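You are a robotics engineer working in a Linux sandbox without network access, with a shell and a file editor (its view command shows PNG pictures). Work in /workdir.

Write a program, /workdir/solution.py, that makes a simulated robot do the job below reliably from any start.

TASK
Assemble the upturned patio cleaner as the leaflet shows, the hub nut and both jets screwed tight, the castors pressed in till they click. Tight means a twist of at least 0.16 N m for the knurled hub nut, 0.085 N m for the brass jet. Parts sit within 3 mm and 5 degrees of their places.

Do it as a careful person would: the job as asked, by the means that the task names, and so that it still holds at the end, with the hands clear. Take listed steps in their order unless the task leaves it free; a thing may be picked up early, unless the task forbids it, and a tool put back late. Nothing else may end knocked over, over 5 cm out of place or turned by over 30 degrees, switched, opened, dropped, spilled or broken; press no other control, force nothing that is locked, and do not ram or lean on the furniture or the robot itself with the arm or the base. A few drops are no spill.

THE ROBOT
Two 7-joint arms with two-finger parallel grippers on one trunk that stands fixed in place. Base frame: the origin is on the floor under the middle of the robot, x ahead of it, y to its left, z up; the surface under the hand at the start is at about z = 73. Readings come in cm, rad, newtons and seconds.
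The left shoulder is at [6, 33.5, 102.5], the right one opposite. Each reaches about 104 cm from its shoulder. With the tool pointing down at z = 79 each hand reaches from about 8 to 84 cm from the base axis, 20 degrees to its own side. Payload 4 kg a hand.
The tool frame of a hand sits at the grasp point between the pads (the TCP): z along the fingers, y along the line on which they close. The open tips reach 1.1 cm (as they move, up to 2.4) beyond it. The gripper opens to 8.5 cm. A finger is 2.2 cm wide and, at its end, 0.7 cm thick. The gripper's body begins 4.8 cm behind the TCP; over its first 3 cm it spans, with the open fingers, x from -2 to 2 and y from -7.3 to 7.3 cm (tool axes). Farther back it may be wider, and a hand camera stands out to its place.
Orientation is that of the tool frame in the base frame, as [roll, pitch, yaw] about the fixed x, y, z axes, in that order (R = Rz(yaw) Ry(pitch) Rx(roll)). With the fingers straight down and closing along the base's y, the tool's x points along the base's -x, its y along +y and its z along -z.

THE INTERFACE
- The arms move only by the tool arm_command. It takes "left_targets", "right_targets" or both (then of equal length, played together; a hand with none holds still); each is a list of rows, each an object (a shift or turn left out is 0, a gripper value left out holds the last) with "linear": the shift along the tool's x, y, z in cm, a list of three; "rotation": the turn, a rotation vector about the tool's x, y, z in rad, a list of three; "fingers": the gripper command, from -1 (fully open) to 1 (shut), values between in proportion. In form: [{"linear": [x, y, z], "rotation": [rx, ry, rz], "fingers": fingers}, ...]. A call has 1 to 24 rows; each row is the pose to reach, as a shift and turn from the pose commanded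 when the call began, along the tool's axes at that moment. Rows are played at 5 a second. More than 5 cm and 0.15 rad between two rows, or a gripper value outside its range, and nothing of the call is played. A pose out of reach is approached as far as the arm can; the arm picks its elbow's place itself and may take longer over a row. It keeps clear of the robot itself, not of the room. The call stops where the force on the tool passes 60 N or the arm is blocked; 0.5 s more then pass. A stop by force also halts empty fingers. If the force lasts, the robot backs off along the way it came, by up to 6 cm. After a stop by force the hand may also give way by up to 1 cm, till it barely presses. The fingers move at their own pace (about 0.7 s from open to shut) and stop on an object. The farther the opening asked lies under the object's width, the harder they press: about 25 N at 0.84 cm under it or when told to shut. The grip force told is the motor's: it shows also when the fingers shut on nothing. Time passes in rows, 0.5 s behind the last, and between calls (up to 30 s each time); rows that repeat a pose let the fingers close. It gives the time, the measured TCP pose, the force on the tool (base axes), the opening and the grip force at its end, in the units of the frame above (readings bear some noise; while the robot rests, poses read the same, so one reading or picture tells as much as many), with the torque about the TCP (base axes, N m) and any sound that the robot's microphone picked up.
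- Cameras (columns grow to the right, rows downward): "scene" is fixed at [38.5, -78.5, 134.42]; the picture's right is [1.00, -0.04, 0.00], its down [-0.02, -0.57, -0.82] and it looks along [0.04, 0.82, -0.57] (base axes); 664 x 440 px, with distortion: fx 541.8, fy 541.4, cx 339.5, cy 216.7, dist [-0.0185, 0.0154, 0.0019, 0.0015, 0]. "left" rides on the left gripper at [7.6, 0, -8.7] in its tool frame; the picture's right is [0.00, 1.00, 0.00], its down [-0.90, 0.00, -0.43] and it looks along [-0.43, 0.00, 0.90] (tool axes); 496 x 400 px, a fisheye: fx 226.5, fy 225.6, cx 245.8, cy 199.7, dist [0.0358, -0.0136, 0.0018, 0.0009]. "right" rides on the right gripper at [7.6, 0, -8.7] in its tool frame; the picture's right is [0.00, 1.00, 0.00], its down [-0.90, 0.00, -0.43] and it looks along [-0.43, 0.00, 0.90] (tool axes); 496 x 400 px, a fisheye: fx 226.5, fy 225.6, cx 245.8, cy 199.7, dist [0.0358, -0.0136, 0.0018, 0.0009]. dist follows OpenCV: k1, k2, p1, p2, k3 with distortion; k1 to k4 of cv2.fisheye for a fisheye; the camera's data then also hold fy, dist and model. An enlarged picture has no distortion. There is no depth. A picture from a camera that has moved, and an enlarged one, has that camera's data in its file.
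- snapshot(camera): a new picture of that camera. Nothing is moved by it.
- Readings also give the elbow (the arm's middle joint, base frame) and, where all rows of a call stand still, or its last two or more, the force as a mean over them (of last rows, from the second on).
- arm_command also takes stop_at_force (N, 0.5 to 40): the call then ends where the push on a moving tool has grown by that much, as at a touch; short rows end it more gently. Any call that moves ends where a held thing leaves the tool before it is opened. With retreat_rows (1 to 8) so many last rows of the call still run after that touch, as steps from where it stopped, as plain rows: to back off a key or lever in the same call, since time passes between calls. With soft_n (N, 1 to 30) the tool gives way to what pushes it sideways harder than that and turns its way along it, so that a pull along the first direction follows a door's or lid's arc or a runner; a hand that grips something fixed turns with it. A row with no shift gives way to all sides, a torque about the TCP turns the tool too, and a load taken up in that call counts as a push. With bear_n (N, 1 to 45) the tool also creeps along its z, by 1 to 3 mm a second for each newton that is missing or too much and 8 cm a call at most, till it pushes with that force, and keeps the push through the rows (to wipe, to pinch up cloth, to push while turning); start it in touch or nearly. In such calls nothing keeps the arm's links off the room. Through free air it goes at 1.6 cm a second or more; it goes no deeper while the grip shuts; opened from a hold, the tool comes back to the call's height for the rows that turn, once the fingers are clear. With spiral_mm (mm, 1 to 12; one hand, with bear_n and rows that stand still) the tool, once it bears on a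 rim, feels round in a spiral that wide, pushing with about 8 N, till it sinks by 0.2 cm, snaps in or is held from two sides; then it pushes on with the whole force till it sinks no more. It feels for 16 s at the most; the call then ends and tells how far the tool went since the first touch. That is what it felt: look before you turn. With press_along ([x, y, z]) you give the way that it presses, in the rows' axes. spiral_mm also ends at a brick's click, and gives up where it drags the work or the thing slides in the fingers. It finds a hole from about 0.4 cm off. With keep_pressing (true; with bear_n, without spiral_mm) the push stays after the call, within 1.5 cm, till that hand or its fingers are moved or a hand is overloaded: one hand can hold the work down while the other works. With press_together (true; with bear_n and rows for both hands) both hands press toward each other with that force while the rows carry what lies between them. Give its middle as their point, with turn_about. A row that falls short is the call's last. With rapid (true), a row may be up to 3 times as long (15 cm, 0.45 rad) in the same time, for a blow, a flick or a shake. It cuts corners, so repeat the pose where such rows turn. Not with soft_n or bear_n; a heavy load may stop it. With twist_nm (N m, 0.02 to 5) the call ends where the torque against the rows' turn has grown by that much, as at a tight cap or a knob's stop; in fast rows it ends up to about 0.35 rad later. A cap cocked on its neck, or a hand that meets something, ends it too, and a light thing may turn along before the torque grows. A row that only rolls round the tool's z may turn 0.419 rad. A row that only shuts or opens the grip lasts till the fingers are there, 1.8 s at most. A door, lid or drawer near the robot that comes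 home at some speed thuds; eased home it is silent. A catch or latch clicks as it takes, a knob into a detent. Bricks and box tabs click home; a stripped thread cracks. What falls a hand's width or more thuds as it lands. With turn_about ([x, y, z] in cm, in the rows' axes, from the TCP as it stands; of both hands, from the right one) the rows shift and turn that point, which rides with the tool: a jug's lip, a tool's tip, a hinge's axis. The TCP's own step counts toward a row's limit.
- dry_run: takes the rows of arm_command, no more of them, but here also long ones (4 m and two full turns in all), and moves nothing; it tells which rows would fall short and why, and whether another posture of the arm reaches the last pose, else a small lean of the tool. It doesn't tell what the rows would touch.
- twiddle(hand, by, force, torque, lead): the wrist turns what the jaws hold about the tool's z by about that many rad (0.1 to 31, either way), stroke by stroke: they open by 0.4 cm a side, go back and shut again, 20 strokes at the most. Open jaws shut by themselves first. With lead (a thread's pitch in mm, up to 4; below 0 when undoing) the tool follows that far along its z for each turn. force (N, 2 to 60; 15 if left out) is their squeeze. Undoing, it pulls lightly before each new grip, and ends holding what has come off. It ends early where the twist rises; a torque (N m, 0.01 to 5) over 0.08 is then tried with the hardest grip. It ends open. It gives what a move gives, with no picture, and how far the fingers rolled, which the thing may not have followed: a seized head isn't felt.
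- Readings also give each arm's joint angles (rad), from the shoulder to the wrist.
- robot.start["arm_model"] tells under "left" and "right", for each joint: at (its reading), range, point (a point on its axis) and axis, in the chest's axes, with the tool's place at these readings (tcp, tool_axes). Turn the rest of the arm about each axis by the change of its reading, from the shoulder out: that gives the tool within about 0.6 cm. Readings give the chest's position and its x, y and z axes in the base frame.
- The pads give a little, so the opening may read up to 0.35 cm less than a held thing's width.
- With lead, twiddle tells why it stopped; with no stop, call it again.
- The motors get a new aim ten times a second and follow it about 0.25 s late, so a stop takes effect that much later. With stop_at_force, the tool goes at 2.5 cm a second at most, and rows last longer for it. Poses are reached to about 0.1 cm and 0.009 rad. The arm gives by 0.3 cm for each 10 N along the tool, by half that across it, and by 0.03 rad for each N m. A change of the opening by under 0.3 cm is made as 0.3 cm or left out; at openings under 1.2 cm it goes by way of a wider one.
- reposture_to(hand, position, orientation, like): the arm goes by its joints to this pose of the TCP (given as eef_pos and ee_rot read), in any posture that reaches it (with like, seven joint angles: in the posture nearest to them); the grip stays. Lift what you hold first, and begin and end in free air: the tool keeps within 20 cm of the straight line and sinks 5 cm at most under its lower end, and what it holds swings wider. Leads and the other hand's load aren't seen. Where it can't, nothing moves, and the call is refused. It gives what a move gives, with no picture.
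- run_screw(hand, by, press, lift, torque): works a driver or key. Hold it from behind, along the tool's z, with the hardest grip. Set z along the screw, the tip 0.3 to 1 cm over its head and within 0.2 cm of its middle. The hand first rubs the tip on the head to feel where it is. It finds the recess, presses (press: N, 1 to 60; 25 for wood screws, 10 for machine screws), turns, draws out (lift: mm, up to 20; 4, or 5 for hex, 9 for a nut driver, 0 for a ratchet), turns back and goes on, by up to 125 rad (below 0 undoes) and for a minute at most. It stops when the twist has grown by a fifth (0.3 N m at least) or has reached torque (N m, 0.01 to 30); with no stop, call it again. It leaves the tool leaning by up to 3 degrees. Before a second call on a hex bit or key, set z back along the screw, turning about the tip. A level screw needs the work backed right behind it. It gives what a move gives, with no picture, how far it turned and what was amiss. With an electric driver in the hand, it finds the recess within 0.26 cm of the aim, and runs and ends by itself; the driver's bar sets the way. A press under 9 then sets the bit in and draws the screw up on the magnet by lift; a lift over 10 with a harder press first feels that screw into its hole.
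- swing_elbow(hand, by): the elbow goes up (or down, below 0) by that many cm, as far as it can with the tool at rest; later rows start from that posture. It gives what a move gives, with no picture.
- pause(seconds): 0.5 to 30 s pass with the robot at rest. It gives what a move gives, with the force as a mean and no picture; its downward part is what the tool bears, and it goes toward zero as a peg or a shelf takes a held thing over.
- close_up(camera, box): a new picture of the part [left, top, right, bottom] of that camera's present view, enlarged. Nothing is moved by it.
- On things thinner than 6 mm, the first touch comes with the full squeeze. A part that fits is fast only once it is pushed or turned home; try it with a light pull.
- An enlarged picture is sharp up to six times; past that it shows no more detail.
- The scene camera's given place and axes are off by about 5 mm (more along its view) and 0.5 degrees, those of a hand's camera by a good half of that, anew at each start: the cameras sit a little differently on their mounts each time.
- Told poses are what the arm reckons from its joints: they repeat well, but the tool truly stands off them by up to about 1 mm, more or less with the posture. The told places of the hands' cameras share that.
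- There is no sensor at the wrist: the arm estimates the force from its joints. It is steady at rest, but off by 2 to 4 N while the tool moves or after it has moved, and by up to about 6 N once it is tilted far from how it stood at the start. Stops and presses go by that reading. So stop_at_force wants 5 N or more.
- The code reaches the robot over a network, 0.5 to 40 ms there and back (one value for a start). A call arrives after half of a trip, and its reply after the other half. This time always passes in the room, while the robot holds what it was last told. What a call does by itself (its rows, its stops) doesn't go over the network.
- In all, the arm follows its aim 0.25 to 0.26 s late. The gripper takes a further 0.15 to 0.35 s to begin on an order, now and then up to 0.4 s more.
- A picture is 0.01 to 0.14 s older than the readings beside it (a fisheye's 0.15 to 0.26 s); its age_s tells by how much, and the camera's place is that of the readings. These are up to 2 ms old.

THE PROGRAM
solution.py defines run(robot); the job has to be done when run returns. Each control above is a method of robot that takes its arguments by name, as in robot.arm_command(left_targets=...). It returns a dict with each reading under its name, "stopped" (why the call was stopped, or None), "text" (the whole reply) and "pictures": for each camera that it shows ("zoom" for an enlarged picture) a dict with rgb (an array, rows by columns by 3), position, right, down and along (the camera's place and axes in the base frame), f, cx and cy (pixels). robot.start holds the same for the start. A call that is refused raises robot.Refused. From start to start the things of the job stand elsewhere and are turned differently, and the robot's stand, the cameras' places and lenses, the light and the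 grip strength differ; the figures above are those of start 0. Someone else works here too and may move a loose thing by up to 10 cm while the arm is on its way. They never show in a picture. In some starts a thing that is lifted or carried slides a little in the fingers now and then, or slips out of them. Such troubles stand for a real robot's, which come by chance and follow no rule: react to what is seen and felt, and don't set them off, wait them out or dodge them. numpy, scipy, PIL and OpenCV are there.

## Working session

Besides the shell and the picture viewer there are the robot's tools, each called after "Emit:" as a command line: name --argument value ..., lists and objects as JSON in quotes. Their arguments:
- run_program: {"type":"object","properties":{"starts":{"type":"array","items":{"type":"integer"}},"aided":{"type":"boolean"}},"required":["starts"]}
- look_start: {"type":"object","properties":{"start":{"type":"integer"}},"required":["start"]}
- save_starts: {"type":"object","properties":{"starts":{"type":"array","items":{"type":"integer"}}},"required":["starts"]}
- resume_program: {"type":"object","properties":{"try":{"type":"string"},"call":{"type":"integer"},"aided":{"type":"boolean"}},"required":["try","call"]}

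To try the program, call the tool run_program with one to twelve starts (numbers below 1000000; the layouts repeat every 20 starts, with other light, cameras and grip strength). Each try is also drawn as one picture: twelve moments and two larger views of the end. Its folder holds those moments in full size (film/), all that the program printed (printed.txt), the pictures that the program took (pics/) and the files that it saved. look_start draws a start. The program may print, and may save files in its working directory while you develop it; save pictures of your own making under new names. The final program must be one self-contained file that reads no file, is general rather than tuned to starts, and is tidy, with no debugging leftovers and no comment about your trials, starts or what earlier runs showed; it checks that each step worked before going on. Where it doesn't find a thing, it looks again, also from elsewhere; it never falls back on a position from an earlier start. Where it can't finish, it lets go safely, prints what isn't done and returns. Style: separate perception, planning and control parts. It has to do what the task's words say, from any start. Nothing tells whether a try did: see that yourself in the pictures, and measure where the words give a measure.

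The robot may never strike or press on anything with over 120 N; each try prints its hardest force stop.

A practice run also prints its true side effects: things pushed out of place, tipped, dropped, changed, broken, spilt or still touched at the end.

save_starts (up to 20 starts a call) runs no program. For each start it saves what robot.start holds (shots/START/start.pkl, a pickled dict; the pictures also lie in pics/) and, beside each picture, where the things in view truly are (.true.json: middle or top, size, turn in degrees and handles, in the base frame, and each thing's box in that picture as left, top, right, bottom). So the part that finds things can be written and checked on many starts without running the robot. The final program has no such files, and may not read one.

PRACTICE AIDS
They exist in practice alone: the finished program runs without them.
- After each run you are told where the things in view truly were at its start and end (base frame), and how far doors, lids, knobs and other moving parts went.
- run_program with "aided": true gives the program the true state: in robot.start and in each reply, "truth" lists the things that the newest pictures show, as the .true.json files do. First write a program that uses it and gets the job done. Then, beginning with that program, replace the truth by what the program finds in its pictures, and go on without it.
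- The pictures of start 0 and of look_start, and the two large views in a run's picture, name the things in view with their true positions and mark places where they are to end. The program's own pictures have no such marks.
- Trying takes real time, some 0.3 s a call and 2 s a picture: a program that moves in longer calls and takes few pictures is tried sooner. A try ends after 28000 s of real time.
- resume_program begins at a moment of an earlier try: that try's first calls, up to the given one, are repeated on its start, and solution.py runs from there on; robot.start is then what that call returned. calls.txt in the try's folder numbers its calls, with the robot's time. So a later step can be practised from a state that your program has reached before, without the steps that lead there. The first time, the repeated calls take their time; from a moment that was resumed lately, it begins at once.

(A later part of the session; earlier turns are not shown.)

```bash
cd /workdir && for r in runs/03[3-7]*; do awk -v r=$(basename $r) '/CHOOSE/{k=$5" "$6} / seat s/{n++; s=$5; sub(/s/,"",s); if (s+0<0.45) {print r, k, $0; getline; print "      ->", substr($0,1,130)}} ' $r/log.txt; done | sed 's/ \+/ /g; s/ [0-9]*s c[-0-9]*\]/]/' | cut -c1-170; cat runs/03[3-7]*/log.txt | grep -c " seat s"; ls runs/037_start101/pics | sed -n '200,215p'; ls runs/037_start101/state*
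```

```text
034_start60 castor [ [496] seat s0.43 [ 0.12 -0.04 -0.03 -0. 0. -0. ] deckz 72.95 | deck s0.66 [-0.13 0.06 -0. -0. ] play -0.2
 -> [496] stance castor [-0.1 0.08 -0.27] lean 0.009 yaw 0 s0.76
034_start60 castor [ [575] seat s0.32 [-0.02 -0.06 0.02 0. 0. -0. ] deckz 72.98 | deck s0.63 [-0.11 -0.01 -0.07 -0. ] play -0.2
 -> [575] stance castor [-0.15 0. -0.09] lean 0.005 yaw -4 s0.78
034_start60 castor [ [579] seat s0.38 [-0.04 -0.05 0.02 0. 0. -0. ] deckz 72.98 | deck s0.64 [ 0.02 -0.01 0.01 -0. ] play -0.2
 -> [579] stance castor [-0.15 0.03 -0.16] lean 0.009 yaw -4 s0.77
034_start60 castor [ [589] seat s0.31 [-0.01 -0.05 0.02 0. 0. -0. ] deckz 72.97 | deck s0.62 [-0.03 -0.01 -0.02 0. ] play -0.2
 -> [589] stance castor [-0.13 0.06 -0.17] lean 0.012 yaw -1 s0.78
034_start60 castor [ [594] seat s0.26 [-0.02 -0.04 0.02 0. 0. -0. ] deckz 72.95 | deck s0.63 [ 0.01 0. -0.01 -0. ] play -0.2
 -> [594] stance castor [-0.12 0.08 -0.2 ] lean 0.007 yaw -1 s0.78
034_start60 castor [ [604] seat s0.19 [-0.02 -0.04 0.01 0. 0. -0. ] deckz 72.96 | deck s0.64 [-0.12 0.03 0.02 0.01] play -0.2
 -> [604] stance castor [-0.12 0.06 -0.3 ] lean 0.010 yaw -1 s0.78
034_start60 castor [ [686] seat s0.01 [-0.04 0.02 -0. -0. 0. 0. ] deckz 72.97 | deck s0.62 [ 0.02 -0. 0. 0. ] play -0.2
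 -> [686] stance castor [0.05 0.06 0.03] lean 0.005 yaw -1 s0.69
034_start60 castor [ [696] seat s0.06 [-0.03 0.03 -0. -0. 0. 0. ] deckz 72.98 | deck s0.62 [-0. -0.02 0.01 -0. ] play -0.2
 -> [696] stance castor [ 0.06 0.06 -0.12] lean 0.005 yaw -1 s0.68
034_start61 castor [ [504] seat s0.28 [-0.03 -0.05 -0.02 0. 0. 0. ] deckz 73.07 | deck s0.66 [-0.01 0.06 0.05 0. ] play 0.2
 -> [504] stance castor [ 0.07 -0.03 -0.12] lean 0.018 yaw 0 s0.67
034_start61 castor [ [509] seat s0.22 [-0.05 -0.06 -0.02 0. 0. 0. ] deckz 73.02 | deck s0.69 [-0.01 0.01 -0.05 -0. ] play 0.2
 -> [509] stance castor [ 0.1 -0.02 -0.14] lean 0.013 yaw 0 s0.71
034_start61 castor [ [586] seat s0.43 [ 0.12 -0.05 -0.03 -0. 0. -0. ] deckz 72.87 | deck s0.63 [-0.14 0.06 0.03 0.01] play 0.2
 -> [586] stance castor [-0.07 0. -0.17] lean 0.006 yaw 1 s0.74
034_start61 castor [ [671] seat s0.24 [ 0.01 -0. 0. 0. -0. -0. ] deckz 72.97 | deck s0.60 [ 0.07 0.05 0.09 -0. ] play -0.7
 -> [671] stance castor [ 0.03 -0.03 0.02] lean 0.002 yaw -0 s0.71
034_start61 castor [ [681] seat s0.43 [ 0.01 -0. 0.01 0. -0. -0. ] deckz 72.98 | deck s0.59 [-0.04 -0.01 0.01 -0. ] play -0.7
 -> [681] stance castor [ 0.03 -0.05 -0.09] lean 0.003 yaw -0 s0.71
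034_start61 castor [ [757] seat s0.34 [-0.03 -0.04 0.02 0. 0. -0.01] deckz 73.03 | deck s0.63 [-0.02 -0.11 0. -0. ] play -0.2
 -> [757] stance castor [-0.13 0.06 -0.12] lean 0.006 yaw -2 s0.75
034_start61 castor [ [762] seat s0.32 [-0.03 -0.07 0.02 0. 0. -0.01] deckz 73.03 | deck s0.65 [-0.03 0.05 0. -0. ] play -0.2
 -> [762] stance castor [-0.14 0.05 -0.13] lean 0.007 yaw -2 s0.75
034_start61 castor [ [772] seat s0.31 [-0.03 -0.06 0.02 0. 0. -0.01] deckz 73.03 | deck s0.66 [ 0.02 -0. -0. 0. ] play -0.2
 -> [772] stance castor [-0.14 0.03 -0.34] lean 0.010 yaw -2 s0.77
034_start64 castor [51.38 [407] seat s0.26 [ 0.12 0.07 -0.01 -0. 0. -0. ] deckz 72.94 | deck s0.65 [-0.04 -0.04 0.03 0. ] play -0.2
 -> [407] stance castor [ 0.08 -0.03 0.11] lean 0.002 yaw 45 s0.71
034_start64 castor [27. [575] seat s0.34 [-0.02 0.02 0.02 0. 0. -0. ] deckz 73.02 | deck s0.54 [-0.13 0.07 -0.09 0. ] play 0.2
 -> [575] stance castor [ 0.12 0.08 -0.25] lean 0.005 yaw -136 s0.72
034_start64 castor [27. [586] seat s0.38 [-0.08 -0.04 0.02 0. 0. -0. ] deckz 73.03 | deck s0.50 [-0. -0.1 0.02 0. ] play 0.2
 -> [586] stance castor [-0.09 0.09 -0.17] lean 0.016 yaw -3 s0.69
034_start64 castor [27. [591] seat s0.29 [-0.08 -0.07 0.03 0. 0. -0. ] deckz 72.98 | deck s0.51 [-0.03 -0. -0.06 0. ] play 0.2
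 -> [591] stance castor [-0.12 0.1 -0.14] lean 0.006 yaw -3 s0.70
034_start64 castor [27. [601] seat s0.35 [-0.08 -0.06 0.03 0. 0. -0. ] deckz 72.94 | deck s0.56 [ 0. 0. -0.05 0. ] play 0.2
 -> [601] stance castor [-0.12 0.06 -0.22] lean 0.003 yaw -3 s0.72
034_start64 castor [ [675] seat s0.35 [ 0.04 -0.07 0.01 -0. 0. -0. ] deckz 72.99 | deck s0.64 [ 0.28 -0.05 -0.02 0. ] play 0.7
 -> [675] stance castor [ 0.06 0.01 -0.03] lean 0.022 yaw -0 s0.62
034_start74 castor [63.91 [419] seat s0.42 [ 0.08 -0.1 -0.02 0. -0. -0. ] deckz 72.98 | deck s0.61 [0.01 0.21 0.03 0. ] play 0.2
 -> [419] stance castor [-0.07 -0.02 -0.06] lean 0.011 yaw 1 s0.66
034_start74 castor [63.91 [424] seat s0.37 [ 0.09 -0.1 -0.02 0. -0. -0. ] deckz 72.94 | deck s0.64 [-0.07 0.1 -0.03 -0. ] play 0.2
 -> [424] stance castor [-0.15 -0.11 -0.05] lean 0.010 yaw 1 s0.72
034_start74 castor [ [589] seat s0.37 [-0.03 -0.02 0.01 0. 0. -0. ] deckz 72.95 | deck s0.65 [ 0.06 0.02 -0. 0. ] play -0.2
 -> [589] stance castor [-0.09 0.04 -0.18] lean 0.005 yaw -1 s0.72
034_start74 castor [ [594] seat s0.37 [-0.03 -0.04 0.01 0. 0. -0. ] deckz 72.94 | deck s0.67 [ 0.01 0.03 -0.01 -0. ] play -0.2
 -> [594] stance castor [-0.1 0.04 -0.18] lean 0.004 yaw -0 s0.73
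034_start74 castor [ [604] seat s0.39 [-0.04 -0.04 0.01 0. 0. -0. ] deckz 72.93 | deck s0.67 [ 0. -0.01 -0.01 0. ] play -0.2
 -> [604] stance castor [-0.12 0.04 -0.27] lean 0.002 yaw -0 s0.75
034_start75 castor [ [432] seat s0.43 [ 0.04 0.07 -0.01 0. 0. 0. ] deckz 72.93 | deck s0.68 [ 0.01 -0.06 -0.01 0. ] play 0.7
 -> [432] stance castor [0.05 0.03 0.03] lean 0.010 yaw -0 s0.64
034_start75 castor [ [447] seat s0.40 [ 0.03 0.05 -0.01 0. 0. 0.01] deckz 72.90 | deck s0.68 [-0.02 -0.03 -0. -0. ] play 0.7
 -> [447] stance castor [ 0.09 -0.02 -0.08] lean 0.006 yaw 1 s0.69
034_start75 castor [33. [671] seat s0.35 [-0.03 -0.01 0.02 0. 0. -0. ] deckz 73.02 | deck s0.63 [ 0.04 -0.04 -0.02 -0. ] play -0.2
 -> [671] stance castor [-0.1 -0.01 -0.2 ] lean 0.006 yaw 1 s0.77
034_start75 castor [33. [676] seat s0.33 [-0.02 -0.03 0.02 0. 0. -0. ] deckz 72.99 | deck s0.65 [-0.02 0.04 -0.02 -0. ] play -0.2
 -> [676] stance castor [-0.11 -0.01 -0.19] lean 0.002 yaw 1 s0.77
034_start75 castor [33. [686] seat s0.38 [-0.02 -0.02 0.02 0. 0. -0. ] deckz 73.02 | deck s0.64 [-0.03 -0.01 0.02 0. ] play -0.2
 -> [686] stance castor [-0.11 0.01 -0.28] lean 0.003 yaw 2 s0.77
034_start76 brass jet [424] seat s0.34 [-0.46 0.03 0. -0. -0. -0. ] deckz 73.02 | deck s0.88 [-0.03 0.04 0.03 0. ] play -2.5
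 -> [424] stance brass jet [-0.05 0.02 0.79] lean 0.021 yaw 18 s0.53
034_start76 castor [ [531] seat s0.44 [ 0.1 -0.05 -0.01 0. 0. -0. ] deckz 72.95 | deck s0.65 [-0.03 0.08 -0.02 -0. ] play 0.2
 -> [531] stance castor [-0.11 0.04 -0.19] lean 0.006 yaw 0 s0.76
034_start76 castor [ [536] seat s0.39 [ 0.08 -0.05 -0.03 -0. 0. -0. ] deckz 72.95 | deck s0.67 [-0.1 0.03 0.03 -0. ] play 0.2
 -> [536] stance castor [-0.14 -0.05 -0.18] lean 0.006 yaw 0 s0.74
034_start76 castor [ [546] seat s0.44 [ 0.1 -0.06 -0.03 -0. 0. -0. ] deckz 72.92 | deck s0.68 [-0.02 -0.02 -0.04 0.01] play 0.2
 -> [546] stance castor [-0.07 0.02 -0.23] lean 0.000 yaw 0 s0.75
034_start76 castor [ [589] seat s0.38 [-0. -0.01 -0. -0. 0. 0. ] deckz 72.99 | deck s0.59 [ 0.03 -0.06 -0.05 -0. ] play 0.7
 -> [589] stance castor [-0.05 -0.04 -0.05] lean 0.012 yaw -180 s0.66
034_start76 castor [ [619] seat s0.42 [-0.01 0.01 0.01 0. 0. -0. ] deckz 72.97 | deck s0.66 [ 0.03 0. -0.01 -0. ] play 0.7
 -> [619] stance castor [ 0. -0.05 -0.09] lean 0.004 yaw -1 s0.75
034_start76 castor [ [795] seat s0.33 [-0.03 -0.04 0.02 0. 0. -0. ] deckz 72.92 | deck s0.63 [-0.02 -0.02 -0.1 -0. ] play 0.7
 -> [795] stance castor [-0.1 0.05 -0.1 ] lean 0.006 yaw -0 s0.74
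034_start76 castor [ [800] seat s0.30 [-0.04 -0.03 0.02 0. 0. -0.01] deckz 72.92 | deck s0.63 [-0.03 0. -0.01 0. ] play 0.7
 -> [800] stance castor [-0.09 0.05 -0.09] lean 0.004 yaw 0 s0.75
034_start76 castor [ [810] seat s0.31 [-0.03 -0.07 0.02 0. 0. -0. ] deckz 72.93 | deck s0.65 [-0. 0.01 0.01 0. ] play 0.7
 -> [810] stance castor [-0.14 0.03 -0.21] lean 0.004 yaw 1 s0.75
034_start77 castor [ [431] seat s0.03 [0.07 0.15 0.01 0. 0. 0. ] deckz 73.01 | deck s0.66 [-0.04 -0.04 -0.1 0. ] play -0.2
 -> [431] stance castor [0.07 0.07 0.09] lean 0.005 yaw 1 s0.73
034_start77 castor [ [441] seat s0.25 [0.02 0.05 0.01 0. 0. 0. ] deckz 73.01 | deck s0.65 [ 0.02 -0.02 0.01 -0. ] play -0.2
 -> [441] stance castor [ 0.05 0.06 -0.08] lean 0.005 yaw 0 s0.73
034_start77 castor [28. [569] seat s0.11 [ 0.18 -0.03 0. 0. -0. -0. ] deckz 73.05 | deck s0.59 [ 0.01 -0.02 0. 0. ] play 0.2
 -> [569] stance castor [0.05 0.03 0.06] lean 0.006 yaw -38 s0.64
034_start78 castor [36.49 [414] seat s0.18 [-0.13 0.05 -0.02 0. -0. 0. ] deckz 72.95 | deck s0.60 [ 0.16 0.06 -0.02 0. ] play 0.2
 -> [414] stance castor [-0.05 -0.08 0.04] lean 0.002 yaw -179 s0.60
034_start78 castor [34.88 [460] seat s0.37 [ 0.02 -0.06 -0. -0. 0. 0. ] deckz 73.04 | deck s0.54 [-0.06 0.01 0.02 0. ] play 0.7
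 -> [460] stance castor [-0.03 0.06 -0.02] lean 0.001 yaw 106 s0.71
034_start78 castor [34.88 [484] seat s0.42 [ 0.11 -0.08 -0.02 -0. 0. -0. ] deckz 72.91 | deck s0.64 [-0.11 0.1 -0. -0. ] play 0.2
 -> [484] stance castor [ 0.04 -0.02 -0.22] lean 0.007 yaw -180 s0.71
034_start78 castor [ [534] seat s0.27 [-0.06 -0.08 0. 0. -0. 0. ] deckz 72.93 | deck s0.61 [ 0.11 -0.11 -0.13 0. ] play 0.2
 -> [534] stance castor [ 0.01 -0.14 -0.28] lean 0.018 yaw 104 s0.68
034_start78 castor [ [545] seat s0.19 [-0.06 -0.03 0.02 0. 0. -0.01] deckz 72.95 | deck s0.56 [ 0.12 0.03 -0. 0. ] play -0.2
 -> [545] stance castor [ 0.11 -0.05 -0.23] lean 0.012 yaw 179 s0.69
034_start78 castor [ [550] seat s0.28 [-0.03 -0.02 0.02 0. 0. -0. ] deckz 72.94 | deck s0.58 [-0.01 -0.01 -0.01 -0. ] play 0.2
 -> [550] stance castor [ 0.1 0.01 -0.26] lean 0.008 yaw 180 s0.72
034_start78 castor [ [560] seat s0.23 [-0.02 -0.03 0.01 0. 0. -0. ] deckz 72.93 | deck s0.59 [ 0.02 0.03 -0. -0. ] play 0.2
 -> [560] stance castor [ 0.14 -0. -0.38] lean 0.007 yaw 180 s0.72
034_start78 castor [ [640] seat s0.37 [ 0.09 0.03 -0.01 0. 0. 0. ] deckz 72.94 | deck s0.61 [ 0.09 0.11 -0.07 0. ] play 0.7
 -> [640] stance castor [-0.05 0.02 -0.06] lean 0.009 yaw 180 s0.66
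034_start78 castor [ [655] seat s0.40 [ 0.05 0.01 -0.02 0. 0. 0. ] deckz 72.95 | deck s0.62 [-0.04 -0.02 0.02 -0. ] play 0.7
 -> [655] stance castor [-0.08 0.05 -0.18] lean 0.003 yaw 180 s0.66
034_start79 castor [ [497] seat s0.36 [ 0.1 -0.05 -0.03 -0. -0. -0.01] deckz 72.96 | deck s0.60 [-0.15 0.06 0.04 0.01] play -0.2
 -> [497] stance castor [-0.12 -0.09 -0.21] lean 0.004 yaw -0 s0.68
034_start79 castor [ [550] seat s0.20 [-0.02 -0.06 0.03 0. 0. -0. ] deckz 72.96 | deck s0.57 [-0.01 -0.04 -0.05 0. ] play -0.2
 -> [550] stance castor [-0.12 0.06 -0.14] lean 0.008 yaw -0 s0.69
034_start79 castor [ [555] seat s0.16 [-0.02 -0.06 0.03 0. 0. 0. ] deckz 72.98 | deck s0.59 [-0.02 0.01 0.01 -0. ] play 0.2
 -> [555] stance castor [-0.12 0.05 -0.14] lean 0.005 yaw -0 s0.68
034_start79 castor [ [565] seat s0.14 [-0.02 -0.06 0.03 0. 0. 0. ] deckz 72.97 | deck s0.58 [ 0.03 -0.01 -0. -0. ] play -0.2
 -> [565] stance castor [-0.15 0.03 -0.27] lean 0.004 yaw -1 s0.70
035_start82 brass jet [773] seat s0.37 [ 0.03 -0.47 -0.02 0. -0. 0. ] deckz 72.96 | deck s0.52 [ 0.08 -0.1 0.06 -0. ] play -2.1
 -> [775] release [0.1 0.02 0.29] F [0.5, -1.4, 1.4]
035_start82 castor [ [1074] seat s0.22 [-0.04 0.02 -0.03 -0. 0. 0.01] deckz 72.93 | deck s0.65 [ 0.05 -0.07 0.06 0. ] play 1.1
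 -> [1074] stance castor [-0.03 0.07 -0.25] lean 0.026 yaw 90 s0.14
035_start82 castor [ [1078] seat s0.42 [-0.03 0.02 -0. -0. -0. -0. ] deckz 72.95 | deck s0.59 [-0.06 -0.02 -0. 0. ] play 1.1
 -> [1078] stance castor [-0.08 0.04 -0.16] lean 0.021 yaw 57 s0.20
035_start82 castor [30.94 [1132] seat s0.36 [-0.04 -0.03 0. 0. 0. 0. ] deckz 72.99 | deck s0.61 [-0.05 -0.04 0.03 -0. ] play 1.1
 -> [1132] stance castor [0.02 0.03 0.05] lean 0.006 yaw 75 s0.49
035_start82 castor [30.94 [1158] seat s0.40 [ 0.03 0.06 -0.01 0. 0. 0. ] deckz 72.93 | deck s0.66 [-0.01 -0.05 0.03 -0. ] play 0.7
 -> [1158] stance castor [ 0.1 -0.01 -0.15] lean 0.010 yaw 1 s0.67
035_start82 castor [ [1242] seat s0.29 [-0.03 0.01 -0.02 -0. 0. 0.01] deckz 72.91 | deck s0.64 [-0.04 -0.11 0.04 -0. ] play 1.1
 -> [1242] stance castor [-0.07 0.08 -0.13] lean 0.015 yaw 20 s0.15
035_start82 castor [ [1246] seat s0.38 [-0.04 -0.07 0. 0. 0. -0. ] deckz 72.97 | deck s0.61 [ 0.09 0.11 0.03 -0. ] play 1.1
 -> [1246] stance castor [ 0.05 -0.05 -0.31] lean 0.027 yaw 158 s0.14
035_start82 castor [33. [1310] seat s0.30 [ 0.01 0.03 -0. -0. -0. 0. ] deckz 72.99 | deck s0.61 [-0.05 0. -0.01 -0. ] play 1.6
 -> [1310] stance castor [-0.01 -0.06 -0.1 ] lean 0.005 yaw -150 s0.70
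035_start82 castor [33. [1329] seat s0.35 [-0.03 -0.04 0.02 0. 0. -0. ] deckz 73.01 | deck s0.60 [ 0.08 0.01 -0.04 -0. ] play 1.1
 -> [1329] stance castor [-0.11 0.05 -0.18] lean 0.006 yaw -0 s0.71
035_start82 castor [33. [1334] seat s0.28 [-0.01 -0.07 0.02 0. 0. -0. ] deckz 73.00 | deck s0.64 [ 0.01 0.01 -0.02 -0. ] play 1.6
 -> [1334] stance castor [-0.13 0.05 -0.19] lean 0.005 yaw -0 s0.74
035_start82 castor [33. [1344] seat s0.19 [-0.01 -0.06 0.02 0. 0. -0. ] deckz 73.00 | deck s0.64 [-0.03 0. 0. 0. ] play 1.6
 -> [1344] stance castor [-0.13 0.03 -0.31] lean 0.012 yaw -1 s0.74
035_start82 castor [55. [1543] seat s0.18 [-0.05 -0. -0.03 -0. 0. 0.01] deckz 72.91 | deck s0.62 [-0.02 -0.11 0.01 -0.01] play 1.1
 -> [1543] stance castor [ 0.06 -0. -0.3 ] lean 0.033 yaw 159 s0.17
035_start82 castor [55. [1551] seat s0.16 [ 0.02 -0.01 -0.02 -0. 0. -0. ] deckz 72.93 | deck s0.58 [0.03 0.13 0.02 0.01] play 1.1
 -> [1551] stance castor [-0.11 -0.05 0.13] lean 0.009 yaw 81 s0.13
035_start82 castor [59.04 [1633] seat s0.21 [-0.06 0.01 -0.03 -0. 0. 0.01] deckz 72.94 | deck s0.62 [-0.07 -0.07 0.05 -0.01] play 1.1
 -> [1633] stance castor [-0.14 -0.07 -0.12] lean 0.016 yaw 38 s0.16
035_start82 castor [59.04 [1641] seat s0.23 [ 0. -0.01 -0.02 -0. 0. -0. ] deckz 72.94 | deck s0.58 [0.03 0.12 0. 0.01] play 0.7
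 -> [1641] stance castor [ 0.05 -0.03 0.84] lean 0.012 yaw -149 s0.13
035_start87 castor [ [1052] seat s0.28 [-0.01 -0.02 0.01 0. 0. 0. ] deckz 73.01 | deck s0.53 [-0.06 0.02 -0.09 0. ] play -0.2
 -> [1052] stance castor [ 0.05 -0.14 0.19] lean 0.004 yaw 175 s0.19
035_start87 castor [ [1056] seat s0.31 [-0.02 -0.02 -0.03 -0. 0. 0. ] deckz 72.95 | deck s0.57 [-0.03 -0.05 -0.02 -0. ] play -0.2
 -> [1056] stance castor [-0. 0.09 -0.3 ] lean 0.028 yaw -157 s0.15
035_start87 castor [ [1124] seat s0.36 [0.03 0.04 0.02 0. 0. 0. ] deckz 72.95 | deck s0.60 [-0.03 -0.04 -0.05 0. ] play -0.2
 -> [1124] stance castor [ 0.09 0. -0.05] lean 0.014 yaw 0 s0.67
035_start87 castor [ [1218] seat s0.33 [-0.03 0.02 -0.03 -0. 0. 0.01] deckz 72.92 | deck s0.62 [ 0.02 -0.09 -0.09 -0. ] play -0.2
 -> [1218] stance castor [ 0.02 -0.09 -0.16] lean 0.024 yaw 130 s0.16
035_start87 castor [ [1310] seat s0.32 [-0.04 0.03 -0.03 -0. 0. 0.01] deckz 72.91 | deck s0.61 [-0.01 -0.1 -0.14 -0. ] play -0.2
 -> [1310] stance castor [-0.08 -0.14 -0.26] lean 0.015 yaw 110 s0.16
035_start87 castor [27. [1374] seat s0.38 [ 0.32 -0.65 0.02 -0. 0. -0.01] deckz 73.05 | deck s0.54 [-0.66 0.39 -0.05 0.04] play -3.9
< truncated lines 156-197 >
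....7
 -> [1580] stance castor [-0.13 0.02 -0.3 ] lean 0.009 yaw -3 s0.67
036_start91 castor [ [1688] seat s0.26 [-0.03 -0.02 -0.02 -0. 0. 0. ] deckz 72.90 | deck s0.57 [ 0.06 0.04 -0.09 -0. ] play 0.2
 -> [1688] stance castor [-0.01 0.05 -0.04] lean 0.013 yaw 118 s0.15
037_start100 castor [ [433] seat s0.29 [ 0.09 -0.03 -0. -0. 0. -0. ] deckz 73.03 | deck s0.67 [-0.14 0.04 0.02 -0. ] play -0.2
 -> [433] stance castor [-0.11 -0.05 -0.22] lean 0.012 yaw -0 s0.70
037_start100 castor [ [438] seat s0.39 [ 0.13 -0.06 -0.02 -0. 0. 0. ] deckz 72.99 | deck s0.70 [ 0.01 0.05 -0.02 -0. ] play -0.2
 -> [438] stance castor [-0.1 -0.05 -0.18] lean 0.007 yaw -0 s0.75
037_start100 castor [ [448] seat s0.34 [ 0.13 -0.06 -0.02 -0. 0. 0. ] deckz 73.01 | deck s0.70 [-0.05 -0.12 0.02 0.01] play -0.2
 -> [448] stance castor [-0.14 -0.05 -0.32] lean 0.009 yaw 0 s0.75
037_start100 castor [ [692] seat s0.00 [-0.3 -0.3 0. 0. 0. 0. ] deckz 72.99 | deck s0.62 [0.06 0.08 0.01 0. ] play 1.1
 -> [694] release [-0.02 0.02 0.13] F [1.6, -2.9, 2.5]
037_start100 castor [ [699] seat s0.00 [-0.3 -0.3 0. 0. 0. 0. ] deckz 73.00 | deck s0.58 [-0.01 -0. 0.02 0. ] play 0.7
 -> [699] stance castor [-0.04 0.06 0.13] lean 0.008 yaw -45 s0.85
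037_start101 brass jet [338] seat s0.30 [-0.37 0.02 0.01 -0. -0. -0.01] deckz 73.00 | deck s0.84 [-0.09 -0.01 -0. -0. ] play -2.5
 -> [338] stance brass jet [-0.01 0. 0.79] lean 0.021 yaw 32 s0.52
037_start101 brass jet [346] seat s0.14 [-0.09 -0.06 -0.02 0. -0. 0.01] deckz 72.96 | deck s0.60 [ 0.04 0.01 -0.01 0. ] play -2.5
 -> [346] stance brass jet [-0.01 -0. 0.74] lean 0.010 yaw 31 s0.81
037_start101 castor [ [550] seat s0.39 [-0.03 0.01 0.01 0. 0. 0. ] deckz 73.06 | deck s0.55 [ 0.02 -0.03 0.01 0. ] play -0.2
 -> [550] stance castor [ 0.01 0.01 -0.02] lean 0.005 yaw 106 s0.70
037_start101 castor [ [558] seat s0.11 [0.04 0.04 0. 0. 0. 0. ] deckz 72.98 | deck s0.63 [-0.07 -0.05 -0.07 -0. ] play -0.2
 -> [558] stance castor [ 0.08 -0.11 -0.25] lean 0.024 yaw 105 s0.73
037_start101 castor [ [569] seat s0.21 [ 0.02 0.06 -0. 0. 0. 0.01] deckz 73.01 | deck s0.65 [-0.05 -0.01 0.04 -0. ] play 0.2
 -> [569] stance castor [-0.01 -0.12 -0.28] lean 0.011 yaw 74 s0.69
037_start101 castor [ [573] seat s0.21 [0.02 0.04 0. 0. 0. 0. ] deckz 72.97 | deck s0.65 [ 0.04 0.02 -0.05 0. ] play 0.2
 -> [573] stance castor [-0.02 -0.09 -0.27] lean 0.016 yaw 74 s0.71
037_start101 castor [ [583] seat s0.26 [0.02 0.05 0. 0. 0. 0. ] deckz 73.03 | deck s0.64 [-0.04 -0.02 0.06 -0. ] play 0.2
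 -> [583] stance castor [-0.03 -0.11 -0.31] lean 0.013 yaw 68 s0.71
037_start101 castor [ [670] seat s0.38 [ 0.1 -0.04 -0.03 -0. 0. -0. ] deckz 72.95 | deck s0.64 [-0.09 0.04 0.02 -0. ] play -0.2
 -> [670] stance castor [-0.14 -0.12 -0.21] lean 0.009 yaw 5 s0.69
037_start101 castor [ [759] seat s0.42 [ 0. -0.01 0.01 -0. -0. -0. ] deckz 72.97 | deck s0.49 [-0.14 0.14 -0.01 -0. ] play 0.2
 -> [759] stance castor [-0.06 0.01 -0.07] lean 0.004 yaw 165 s0.54
037_start101 castor [ [770] seat s0.27 [-0.07 0.02 -0.02 0. -0. -0. ] deckz 72.93 | deck s0.66 [ 0.23 -0.05 -0.01 0. ] play 0.2
 -> [770] stance castor [ 0.1 0.08 -0.01] lean 0.004 yaw 4 s0.58
037_start101 castor [ [774] seat s0.08 [-0.06 0.02 -0.02 0. -0. -0. ] deckz 72.94 | deck s0.66 [ 0.02 -0.02 0.01 0. ] play 0.2
 -> [774] stance castor [0.09 0.07 0.02] lean 0.007 yaw 4 s0.59
037_start101 castor [ [878] seat s0.25 [-0.04 -0.03 0.02 0. 0. -0.01] deckz 72.95 | deck s0.62 [-0.01 0.02 -0.06 -0. ] play 0.2
 -> [878] stance castor [-0.11 0.05 -0.13] lean 0.008 yaw 0 s0.71
037_start101 castor [ [883] seat s0.17 [-0.02 -0.06 0.02 0. 0. -0. ] deckz 72.93 | deck s0.65 [-0.03 0.02 -0.01 -0. ] play -0.2
 -> [883] stance castor [-0.13 0.04 -0.12] lean 0.006 yaw 1 s0.69
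037_start101 castor [ [893] seat s0.27 [-0.01 -0.05 0.02 0. 0. -0. ] deckz 72.93 | deck s0.65 [ 0.02 0. -0. 0. ] play 0.2
 -> [893] stance castor [-0.13 0.02 -0.27] lean 0.008 yaw 0 s0.70
037_start102 castor [ [566] seat s0.40 [ 0.1 -0.03 0.02 0. 0. 0. ] deckz 72.97 | deck s0.66 [-0.1 0.02 -0.04 0. ] play 0.2
 -> [566] stance castor [-0.08 0.05 -0.29] lean 0.006 yaw -0 s0.80
037_start102 castor [30.92 [629] seat s0.30 [-0.02 -0.03 0.02 0. 0. -0. ] deckz 73.01 | deck s0.62 [-0.02 -0.01 -0.05 -0. ] play 0.2
 -> [629] stance castor [-0.14 0.01 -0.13] lean 0.005 yaw 0 s0.77
037_start102 castor [30.92 [634] seat s0.27 [-0.01 -0.02 0.02 0. 0. -0. ] deckz 72.96 | deck s0.62 [ 0. -0.01 -0.04 -0. ] play 0.2
 -> [634] stance castor [-0.14 0.03 -0.22] lean 0.009 yaw -0 s0.79
037_start102 castor [30.92 [644] seat s0.20 [-0. -0.07 0.02 0. 0. 0. ] deckz 72.98 | deck s0.63 [-0.21 0.11 0.01 0.02] play 0.2
 -> [644] stance castor [-0.16 0.06 -0.36] lean 0.012 yaw -1 s0.80
037_start102 castor [33. [700] seat s0.24 [-0.06 0.01 -0.02 0. -0. -0.01] deckz 72.99 | deck s0.64 [ 0.06 0.06 -0.11 -0. ] play 0.2
 -> [700] stance castor [ 0.1 0.03 -0.19] lean 0.007 yaw -165 s0.77
037_start103 brass jet [342] seat s0.43 [ 0.06 0.01 -0.02 -0. 0. 0.01] deckz 73.05 | deck s0.63 [-0.02 -0.03 0.07 0. ] play -2.1
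 -> [344] release [0.13 0.04 0.35] F [-0.7, -1.9, 1.4]
037_start103 castor [ [504] seat s0.18 [-0.01 -0.02 0.02 0. 0. 0. ] deckz 73.09 | deck s0.60 [0.08 0.14 0.02 0. ] play 0.7
 -> [504] stance castor [-0.13 -0. -0.24] lean 0.020 yaw -0 s0.75
037_start103 castor [ [509] seat s0.15 [-0.02 -0.01 0.02 0. 0. 0. ] deckz 73.08 | deck s0.62 [ 0.02 0. -0.01 0. ] play 0.7
 -> [509] stance castor [-0.14 0.02 -0.19] lean 0.006 yaw -0 s0.72
037_start103 castor [ [519] seat s0.19 [-0.03 -0.02 0.01 0. 0. 0. ] deckz 73.07 | deck s0.62 [ 0.01 -0.01 -0. -0. ] play 0.7
 -> [519] stance castor [-0.13 0.04 -0.34] lean 0.007 yaw 0 s0.72
037_start103 castor [ [748] seat s0.42 [ 0.09 -0.07 -0.02 -0. 0. -0. ] deckz 73.03 | deck s0.64 [-0.08 0.1 0.01 0. ] play 0.7
 -> [748] stance castor [-0.06 0.01 -0.15] lean 0.005 yaw -1 s0.72
037_start103 castor [ [758] seat s0.42 [ 0.11 -0.08 -0.02 0. 0. -0. ] deckz 73.01 | deck s0.63 [-0.1 0. -0. 0.01] play 0.7
 -> [758] stance castor [-0.08 0.03 -0.28] lean 0.003 yaw -1 s0.71
037_start104 castor [51.38 [525] seat s-0.02 [-0.04 -0.06 0.01 -0. -0. 0. ] deckz 72.99 | deck s0.60 [ 0.02 0.04 -0.01 0. ] play 0.7
 -> [525] stance castor [-0.02 0.03 0.11] lean 0.005 yaw 45 s0.65
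037_start104 castor [23.3 [582] seat s0.44 [-0.14 -0.34 -0.01 -0. 0. 0.01] deckz 72.97 | deck s0.48 [-0.15 0.12 0. 0.03] play 0.2
 -> [584] arm_command {'stop_at_force': 6.0} [54.08, -3.82, 81.0] F [-3.1, 0.6, -1.1] gap 3.0 stopped in row 5 (right ha
037_start104 castor [23.3 [598] seat s0.38 [-0.02 -0.04 -0.01 -0. 0. -0. ] deckz 72.95 | deck s0.59 [-0.01 -0.15 -0.13 0. ] play 0.7
 -> [598] stance castor [-0.05 0.1 -0.22] lean 0.012 yaw -60 s0.67
037_start104 castor [23.3 [609] seat s0.42 [ 0.07 -0.06 -0.02 -0. 0. -0. ] deckz 72.94 | deck s0.59 [-0.05 0.02 0.01 -0. ] play 0.7
 -> [609] stance castor [-0.1 -0.04 -0.16] lean 0.010 yaw 1 s0.68
037_start104 castor [23.3 [614] seat s0.37 [ 0.09 -0.07 -0.02 -0. 0. -0. ] deckz 72.92 | deck s0.59 [-0.05 0.06 -0. -0. ] play 0.7
 -> [614] stance castor [-0.14 -0.12 -0.08] lean 0.005 yaw 1 s0.66
037_start104 castor [23.3 [624] seat s0.43 [ 0.09 -0.06 -0.02 -0. 0. -0. ] deckz 72.92 | deck s0.58 [-0.02 0. -0. 0. ] play 0.7
 -> [624] stance castor [-0.07 0.01 -0.24] lean 0.006 yaw 0 s0.67
037_start104 castor [ [803] seat s0.19 [-0.04 -0.03 0.02 -0. 0. -0. ] deckz 73.07 | deck s0.49 [-0.11 0.04 0.01 -0. ] play 0.7
 -> [803] stance castor [-0. 0.01 -0.14] lean 0.037 yaw 135 s0.50
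037_start104 castor [ [819] seat s0.38 [-0.06 0.04 -0.01 0. -0. -0. ] deckz 72.87 | deck s0.58 [ 0.07 -0.05 -0. -0. ] play 1.1
 -> [819] stance castor [0.09 0.04 0.02] lean 0.012 yaw 0 s0.58
037_start105 brass jet [369] seat s0.27 [-0.01 -0.04 0.01 0. 0. -0. ] deckz 72.96 | deck s0.62 [ 0.01 0.04 -0.04 0. ] play -0.2
 -> [369] stance castor [0.07 0.02 1.99] lean 0.008 yaw 120 s0.17
037_start105 brass jet [373] seat s0.43 [ 0.01 -0.04 -0.03 -0. 0. -0. ] deckz 72.94 | deck s0.60 [-0.05 -0.06 0.02 0. ] play -0.2
 -> [373] stance castor [0.11 0.05 0.62] lean 0.016 yaw -152 s0.16
037_start105 brass jet [381] seat s0.20 [ 0.36 0.35 -0. 0. 0. -0. ] deckz 72.97 | deck s0.57 [-0.07 0.06 0.03 -0. ] play 0.2
 -> [381] stance castor [ 0.01 0.06 -0.19] lean 0.026 yaw 37 s0.15
037_start105 castor [29.67 [418] seat s0.25 [-0.03 -0.04 -0. 0. 0. 0. ] deckz 72.99 | deck s0.57 [-0. -0.05 0.06 0. ] play -0.2
 -> [418] stance castor [ 0.04 0.05 -0.07] lean 0.008 yaw 82 s0.60
037_start105 castor [29.67 [429] seat s0.40 [ 0.07 0.01 -0.02 0. 0. 0. ] deckz 72.93 | deck s0.60 [-0.05 0.07 -0.05 0. ] play 0.2
 -> [429] stance castor [ 0.09 -0.03 -0.21] lean 0.017 yaw 0 s0.62
037_start105 castor [29.67 [434] seat s0.39 [ 0.04 0.02 -0.01 0. 0. 0. ] deckz 72.92 | deck s0.64 [-0.01 0.01 -0.01 -0. ] play 0.2
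 -> [434] stance castor [ 0.07 0.01 -0.1 ] lean 0.013 yaw 0 s0.62
037_start105 castor [29.67 [444] seat s0.37 [ 0.06 0.01 -0.01 0. 0. -0. ] deckz 72.96 | deck s0.60 [ 0.03 -0.03 0.04 -0. ] play 0.2
 -> [444] stance castor [ 0.08 -0.05 -0.12] lean 0.001 yaw -0 s0.62
037_start105 castor [29.67 [498] seat s0.43 [ 0.08 -0.08 -0.03 -0. 0. -0. ] deckz 72.92 | deck s0.63 [ 0. 0.11 -0.06 -0. ] play 0.2
 -> [498] stance castor [-0.06 0.01 -0.1 ] lean 0.004 yaw 0 s0.74
037_start105 castor [39.54 [606] seat s0.20 [-0.01 -0.09 -0.01 -0. 0. -0. ] deckz 72.90 | deck s0.61 [0.08 0.02 0.01 0. ] play 0.7
 -> [606] stance castor [-0.07 0.01 0.07] lean 0.005 yaw 30 s0.71
037_start105 castor [ [700] seat s0.31 [-0.07 0.05 -0.03 -0. 0. 0.01] deckz 72.91 | deck s0.62 [-0.11 0.02 -0.1 -0. ] play 0.2
 -> [700] stance castor [ 0.01 0.15 -0.22] lean 0.004 yaw -106 s0.73
037_start106 brass jet [335] seat s0.33 [ 0.14 -0.12 -0. 0. -0. 0. ] deckz 72.99 | deck s0.80 [-0.03 -0.02 0.01 0. ] play -3.9
 -> [337] release [-0.01 0.05 0.48] F [2.9, 1.2, -0.9]
037_start106 brass jet [399] seat s0.17 [-0.12 -0.19 0.01 0. 0. 0. ] deckz 72.94 | deck s0.50 [-0.44 -0.47 -0.08 -0. ] play 2.5
 -> [402] held s0.74 [ 0.03 -0.02 -0.08 0. -0.01 -0. ] gap [1.83]
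037_start106 brass jet [404] seat s0.27 [ 0.64 0.52 0.07 -0. -0. -0.01] deckz 73.00 | deck s0.47 [ 0.08 -0.06 -0.01 -0. ] play 0.7
 -> [406] release [ 0.03 -0.02 0.43] F [-1.4, -0.9, 1.9]
037_start106 castor [ [798] seat s0.44 [ 0.02 0.03 -0.01 0. 0. 0.01] deckz 72.91 | deck s0.64 [-0.04 -0.02 -0.02 -0. ] play -0.7
 -> [798] stance castor [ 0.1 -0.02 -0.03] lean 0.005 yaw -0 s0.57
037_start106 castor [35.75 [859] seat s0.43 [ 0.11 -0.04 -0. 0. -0. -0. ] deckz 73.06 | deck s0.61 [-0.09 0.15 0.06 -0. ] play -0.2
 -> [859] stance castor [-0.08 0.03 -0.15] lean 0.013 yaw 1 s0.68
037_start106 castor [35.75 [864] seat s0.30 [ 0.1 -0.06 -0.01 0. -0. -0. ] deckz 73.04 | deck s0.62 [-0.13 0.07 -0.01 0. ] play -0.7
 -> [864] stance castor [-0.12 -0.06 -0.12] lean 0.011 yaw 0 s0.69
037_start106 castor [35.75 [874] seat s0.44 [ 0.1 -0.07 -0.01 0. -0. -0. ] deckz 73.05 | deck s0.62 [-0.03 -0.03 0.01 0. ] play -0.2
 -> [874] stance castor [-0.08 0.01 -0.26] lean 0.007 yaw 0 s0.68
037_start106 castor [ [956] seat s0.23 [-0.02 -0.02 0.02 0. 0. -0. ] deckz 72.97 | deck s0.57 [ 0.11 0.09 0.02 -0. ] play -0.2
 -> [956] stance castor [-0.14 -0. -0.16] lean 0.005 yaw 0 s0.70
037_start106 castor [ [961] seat s0.15 [-0.03 -0.04 0.02 0. 0. -0. ] deckz 72.95 | deck s0.59 [ 0.01 0.03 -0.02 -0. ] play -0.2
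 -> [961] stance castor [-0.15 0.01 -0.17] lean 0.003 yaw 0 s0.70
037_start106 castor [ [971] seat s0.25 [-0.03 -0.05 0.02 0. 0. -0. ] deckz 72.96 | deck s0.59 [-0.03 0.01 0.01 0.01] play -0.2
 -> [971] stance castor [-0.13 0.02 -0.3 ] lean 0.006 yaw 0 s0.70
037_start106 castor [ [1035] seat s0.39 [-0.01 -0.03 -0.01 0. -0. 0. ] deckz 72.98 | deck s0.51 [ 0.07 0.03 -0.01 -0. ] play 0.2
 -> [1035] stance castor [-0.04 0.04 0.01] lean 0.014 yaw 165 s0.56
037_start106 castor [ [1050] seat s0.12 [-0.07 0.03 -0.02 0. -0. -0. ] deckz 73.00 | deck s0.63 [ 0.08 -0.07 0.01 -0. ] play -0.2
 -> [1050] stance castor [ 0.09 0.07 -0.03] lean 0.015 yaw 11 s0.59
037_start107 castor [ [433] seat s0.24 [-0.09 -0.02 0.01 0. 0. 0. ] deckz 73.03 | deck s0.59 [ 0.13 -0.19 0.02 -0. ] play 0.2
 -> [433] stance castor [ 0.04 0.07 -0.07] lean 0.010 yaw -0 s0.61
037_start107 castor [ [438] seat s0.39 [0.03 0.05 0.01 0. 0. 0. ] deckz 72.98 | deck s0.60 [ 0.02 0.01 -0.05 0. ] play 0.2
 -> [438] stance castor [ 0.05 0.02 -0.1 ] lean 0.014 yaw -0 s0.63
037_start107 castor [ [448] seat s0.16 [-0.05 -0.04 0. 0. 0. 0. ] deckz 73.00 | deck s0.61 [-0. 0.02 0.02 -0. ] play 0.2
 -> [448] stance castor [ 0.07 0.02 -0.18] lean 0.013 yaw 0 s0.65
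037_start107 castor [29. [574] seat s0.42 [-0.01 -0.1 0. 0. -0. -0. ] deckz 73.03 | deck s0.67 [ 0.04 0.02 -0.07 -0. ] play 0.2
 -> [574] stance castor [-0.13 0.02 -0.23] lean 0.012 yaw 14 s0.77
037_start107 castor [29. [600] seat s0.43 [-0.02 -0.09 0.01 0. 0. -0. ] deckz 73.05 | deck s0.67 [ 0.03 0.12 -0. -0. ] play 0.2
 -> [600] stance castor [-0.1 0.02 -0.39] lean 0.011 yaw -0 s0.74
037_start107 castor [ [656] seat s0.39 [-0.03 -0.04 -0.01 -0. 0. 0.01] deckz 73.01 | deck s0.59 [-0.07 0.02 -0.09 -0. ] play 0.2
 -> [656] stance castor [-0.03 -0.07 -0.01] lean 0.005 yaw -135 s0.67
037_start109 castor [ [531] seat s0.38 [ 0.09 -0.05 -0.01 -0. 0. -0. ] deckz 72.97 | deck s0.64 [-0.07 -0.02 -0. -0. ] play -0.2
 -> [531] stance castor [-0.13 -0.09 -0.09] lean 0.007 yaw -0 s0.70
037_start109 castor [ [536] seat s0.32 [ 0.08 -0.04 -0.03 -0. 0. -0. ] deckz 72.91 | deck s0.63 [ 0.02 -0.06 -0.05 0. ] play 0.2
 -> [536] stance castor [-0.1 -0.08 -0.07] lean 0.005 yaw 0 s0.68
037_start109 castor [ [546] seat s0.38 [ 0.07 -0.06 -0.02 -0. 0. -0. ] deckz 72.94 | deck s0.64 [-0.02 -0.01 0.02 0.01] play 0.2
 -> [546] stance castor [-0.08 -0.06 -0.18] lean 0.005 yaw 0 s0.69
037_start109 castor [ [615] seat s0.29 [-0.05 -0.02 0.01 0. 0. -0. ] deckz 73.04 | deck s0.62 [0.08 0. 0.1 0. ] play 0.2
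 -> [615] stance castor [-0.12 0.06 -0.2 ] lean 0.007 yaw 0 s0.72
037_start109 castor [ [620] seat s0.30 [-0.03 -0.02 0.02 0. 0. -0. ] deckz 73.03 | deck s0.64 [-0.02 0.02 -0.01 -0. ] play 0.2
 -> [620] stance castor [-0.1 0.03 -0.2 ] lean 0.007 yaw 0 s0.71
037_start109 castor [ [630] seat s0.33 [-0.03 -0.03 0.01 0. 0. -0. ] deckz 73.04 | deck s0.65 [-0.04 0.06 0.01 0.01] play 0.2
 -> [630] stance castor [-0.07 0.02 -0.25] lean 0.013 yaw 0 s0.70
1977
289_zoom.png
292_zoom.json
292_zoom.png
293_zoom.json
293_zoom.png
294_zoom.json
294_zoom.png
300_zoom.json
300_zoom.png
301_zoom.json
301_zoom.png
308_zoom.json
308_zoom.png
309_zoom.json
309_zoom.png
326_zoom.json
runs/037_start101/state132.pkl
runs/037_start101/state164.pkl
runs/037_start101/state231.pkl
runs/037_start101/state290.pkl
runs/037_start101/state307.pkl
runs/037_start101/state422.pkl
runs/037_start101/state440.pkl
runs/037_start101/state512.pkl
runs/037_start101/state613.pkl
runs/037_start101/state66.pkl
runs/037_start101/state695.pkl
runs/037_start101/state717.pkl
runs/037_start101/state799.pkl
runs/037_start101/state823.pkl
runs/037_start101/state99.pkl
```

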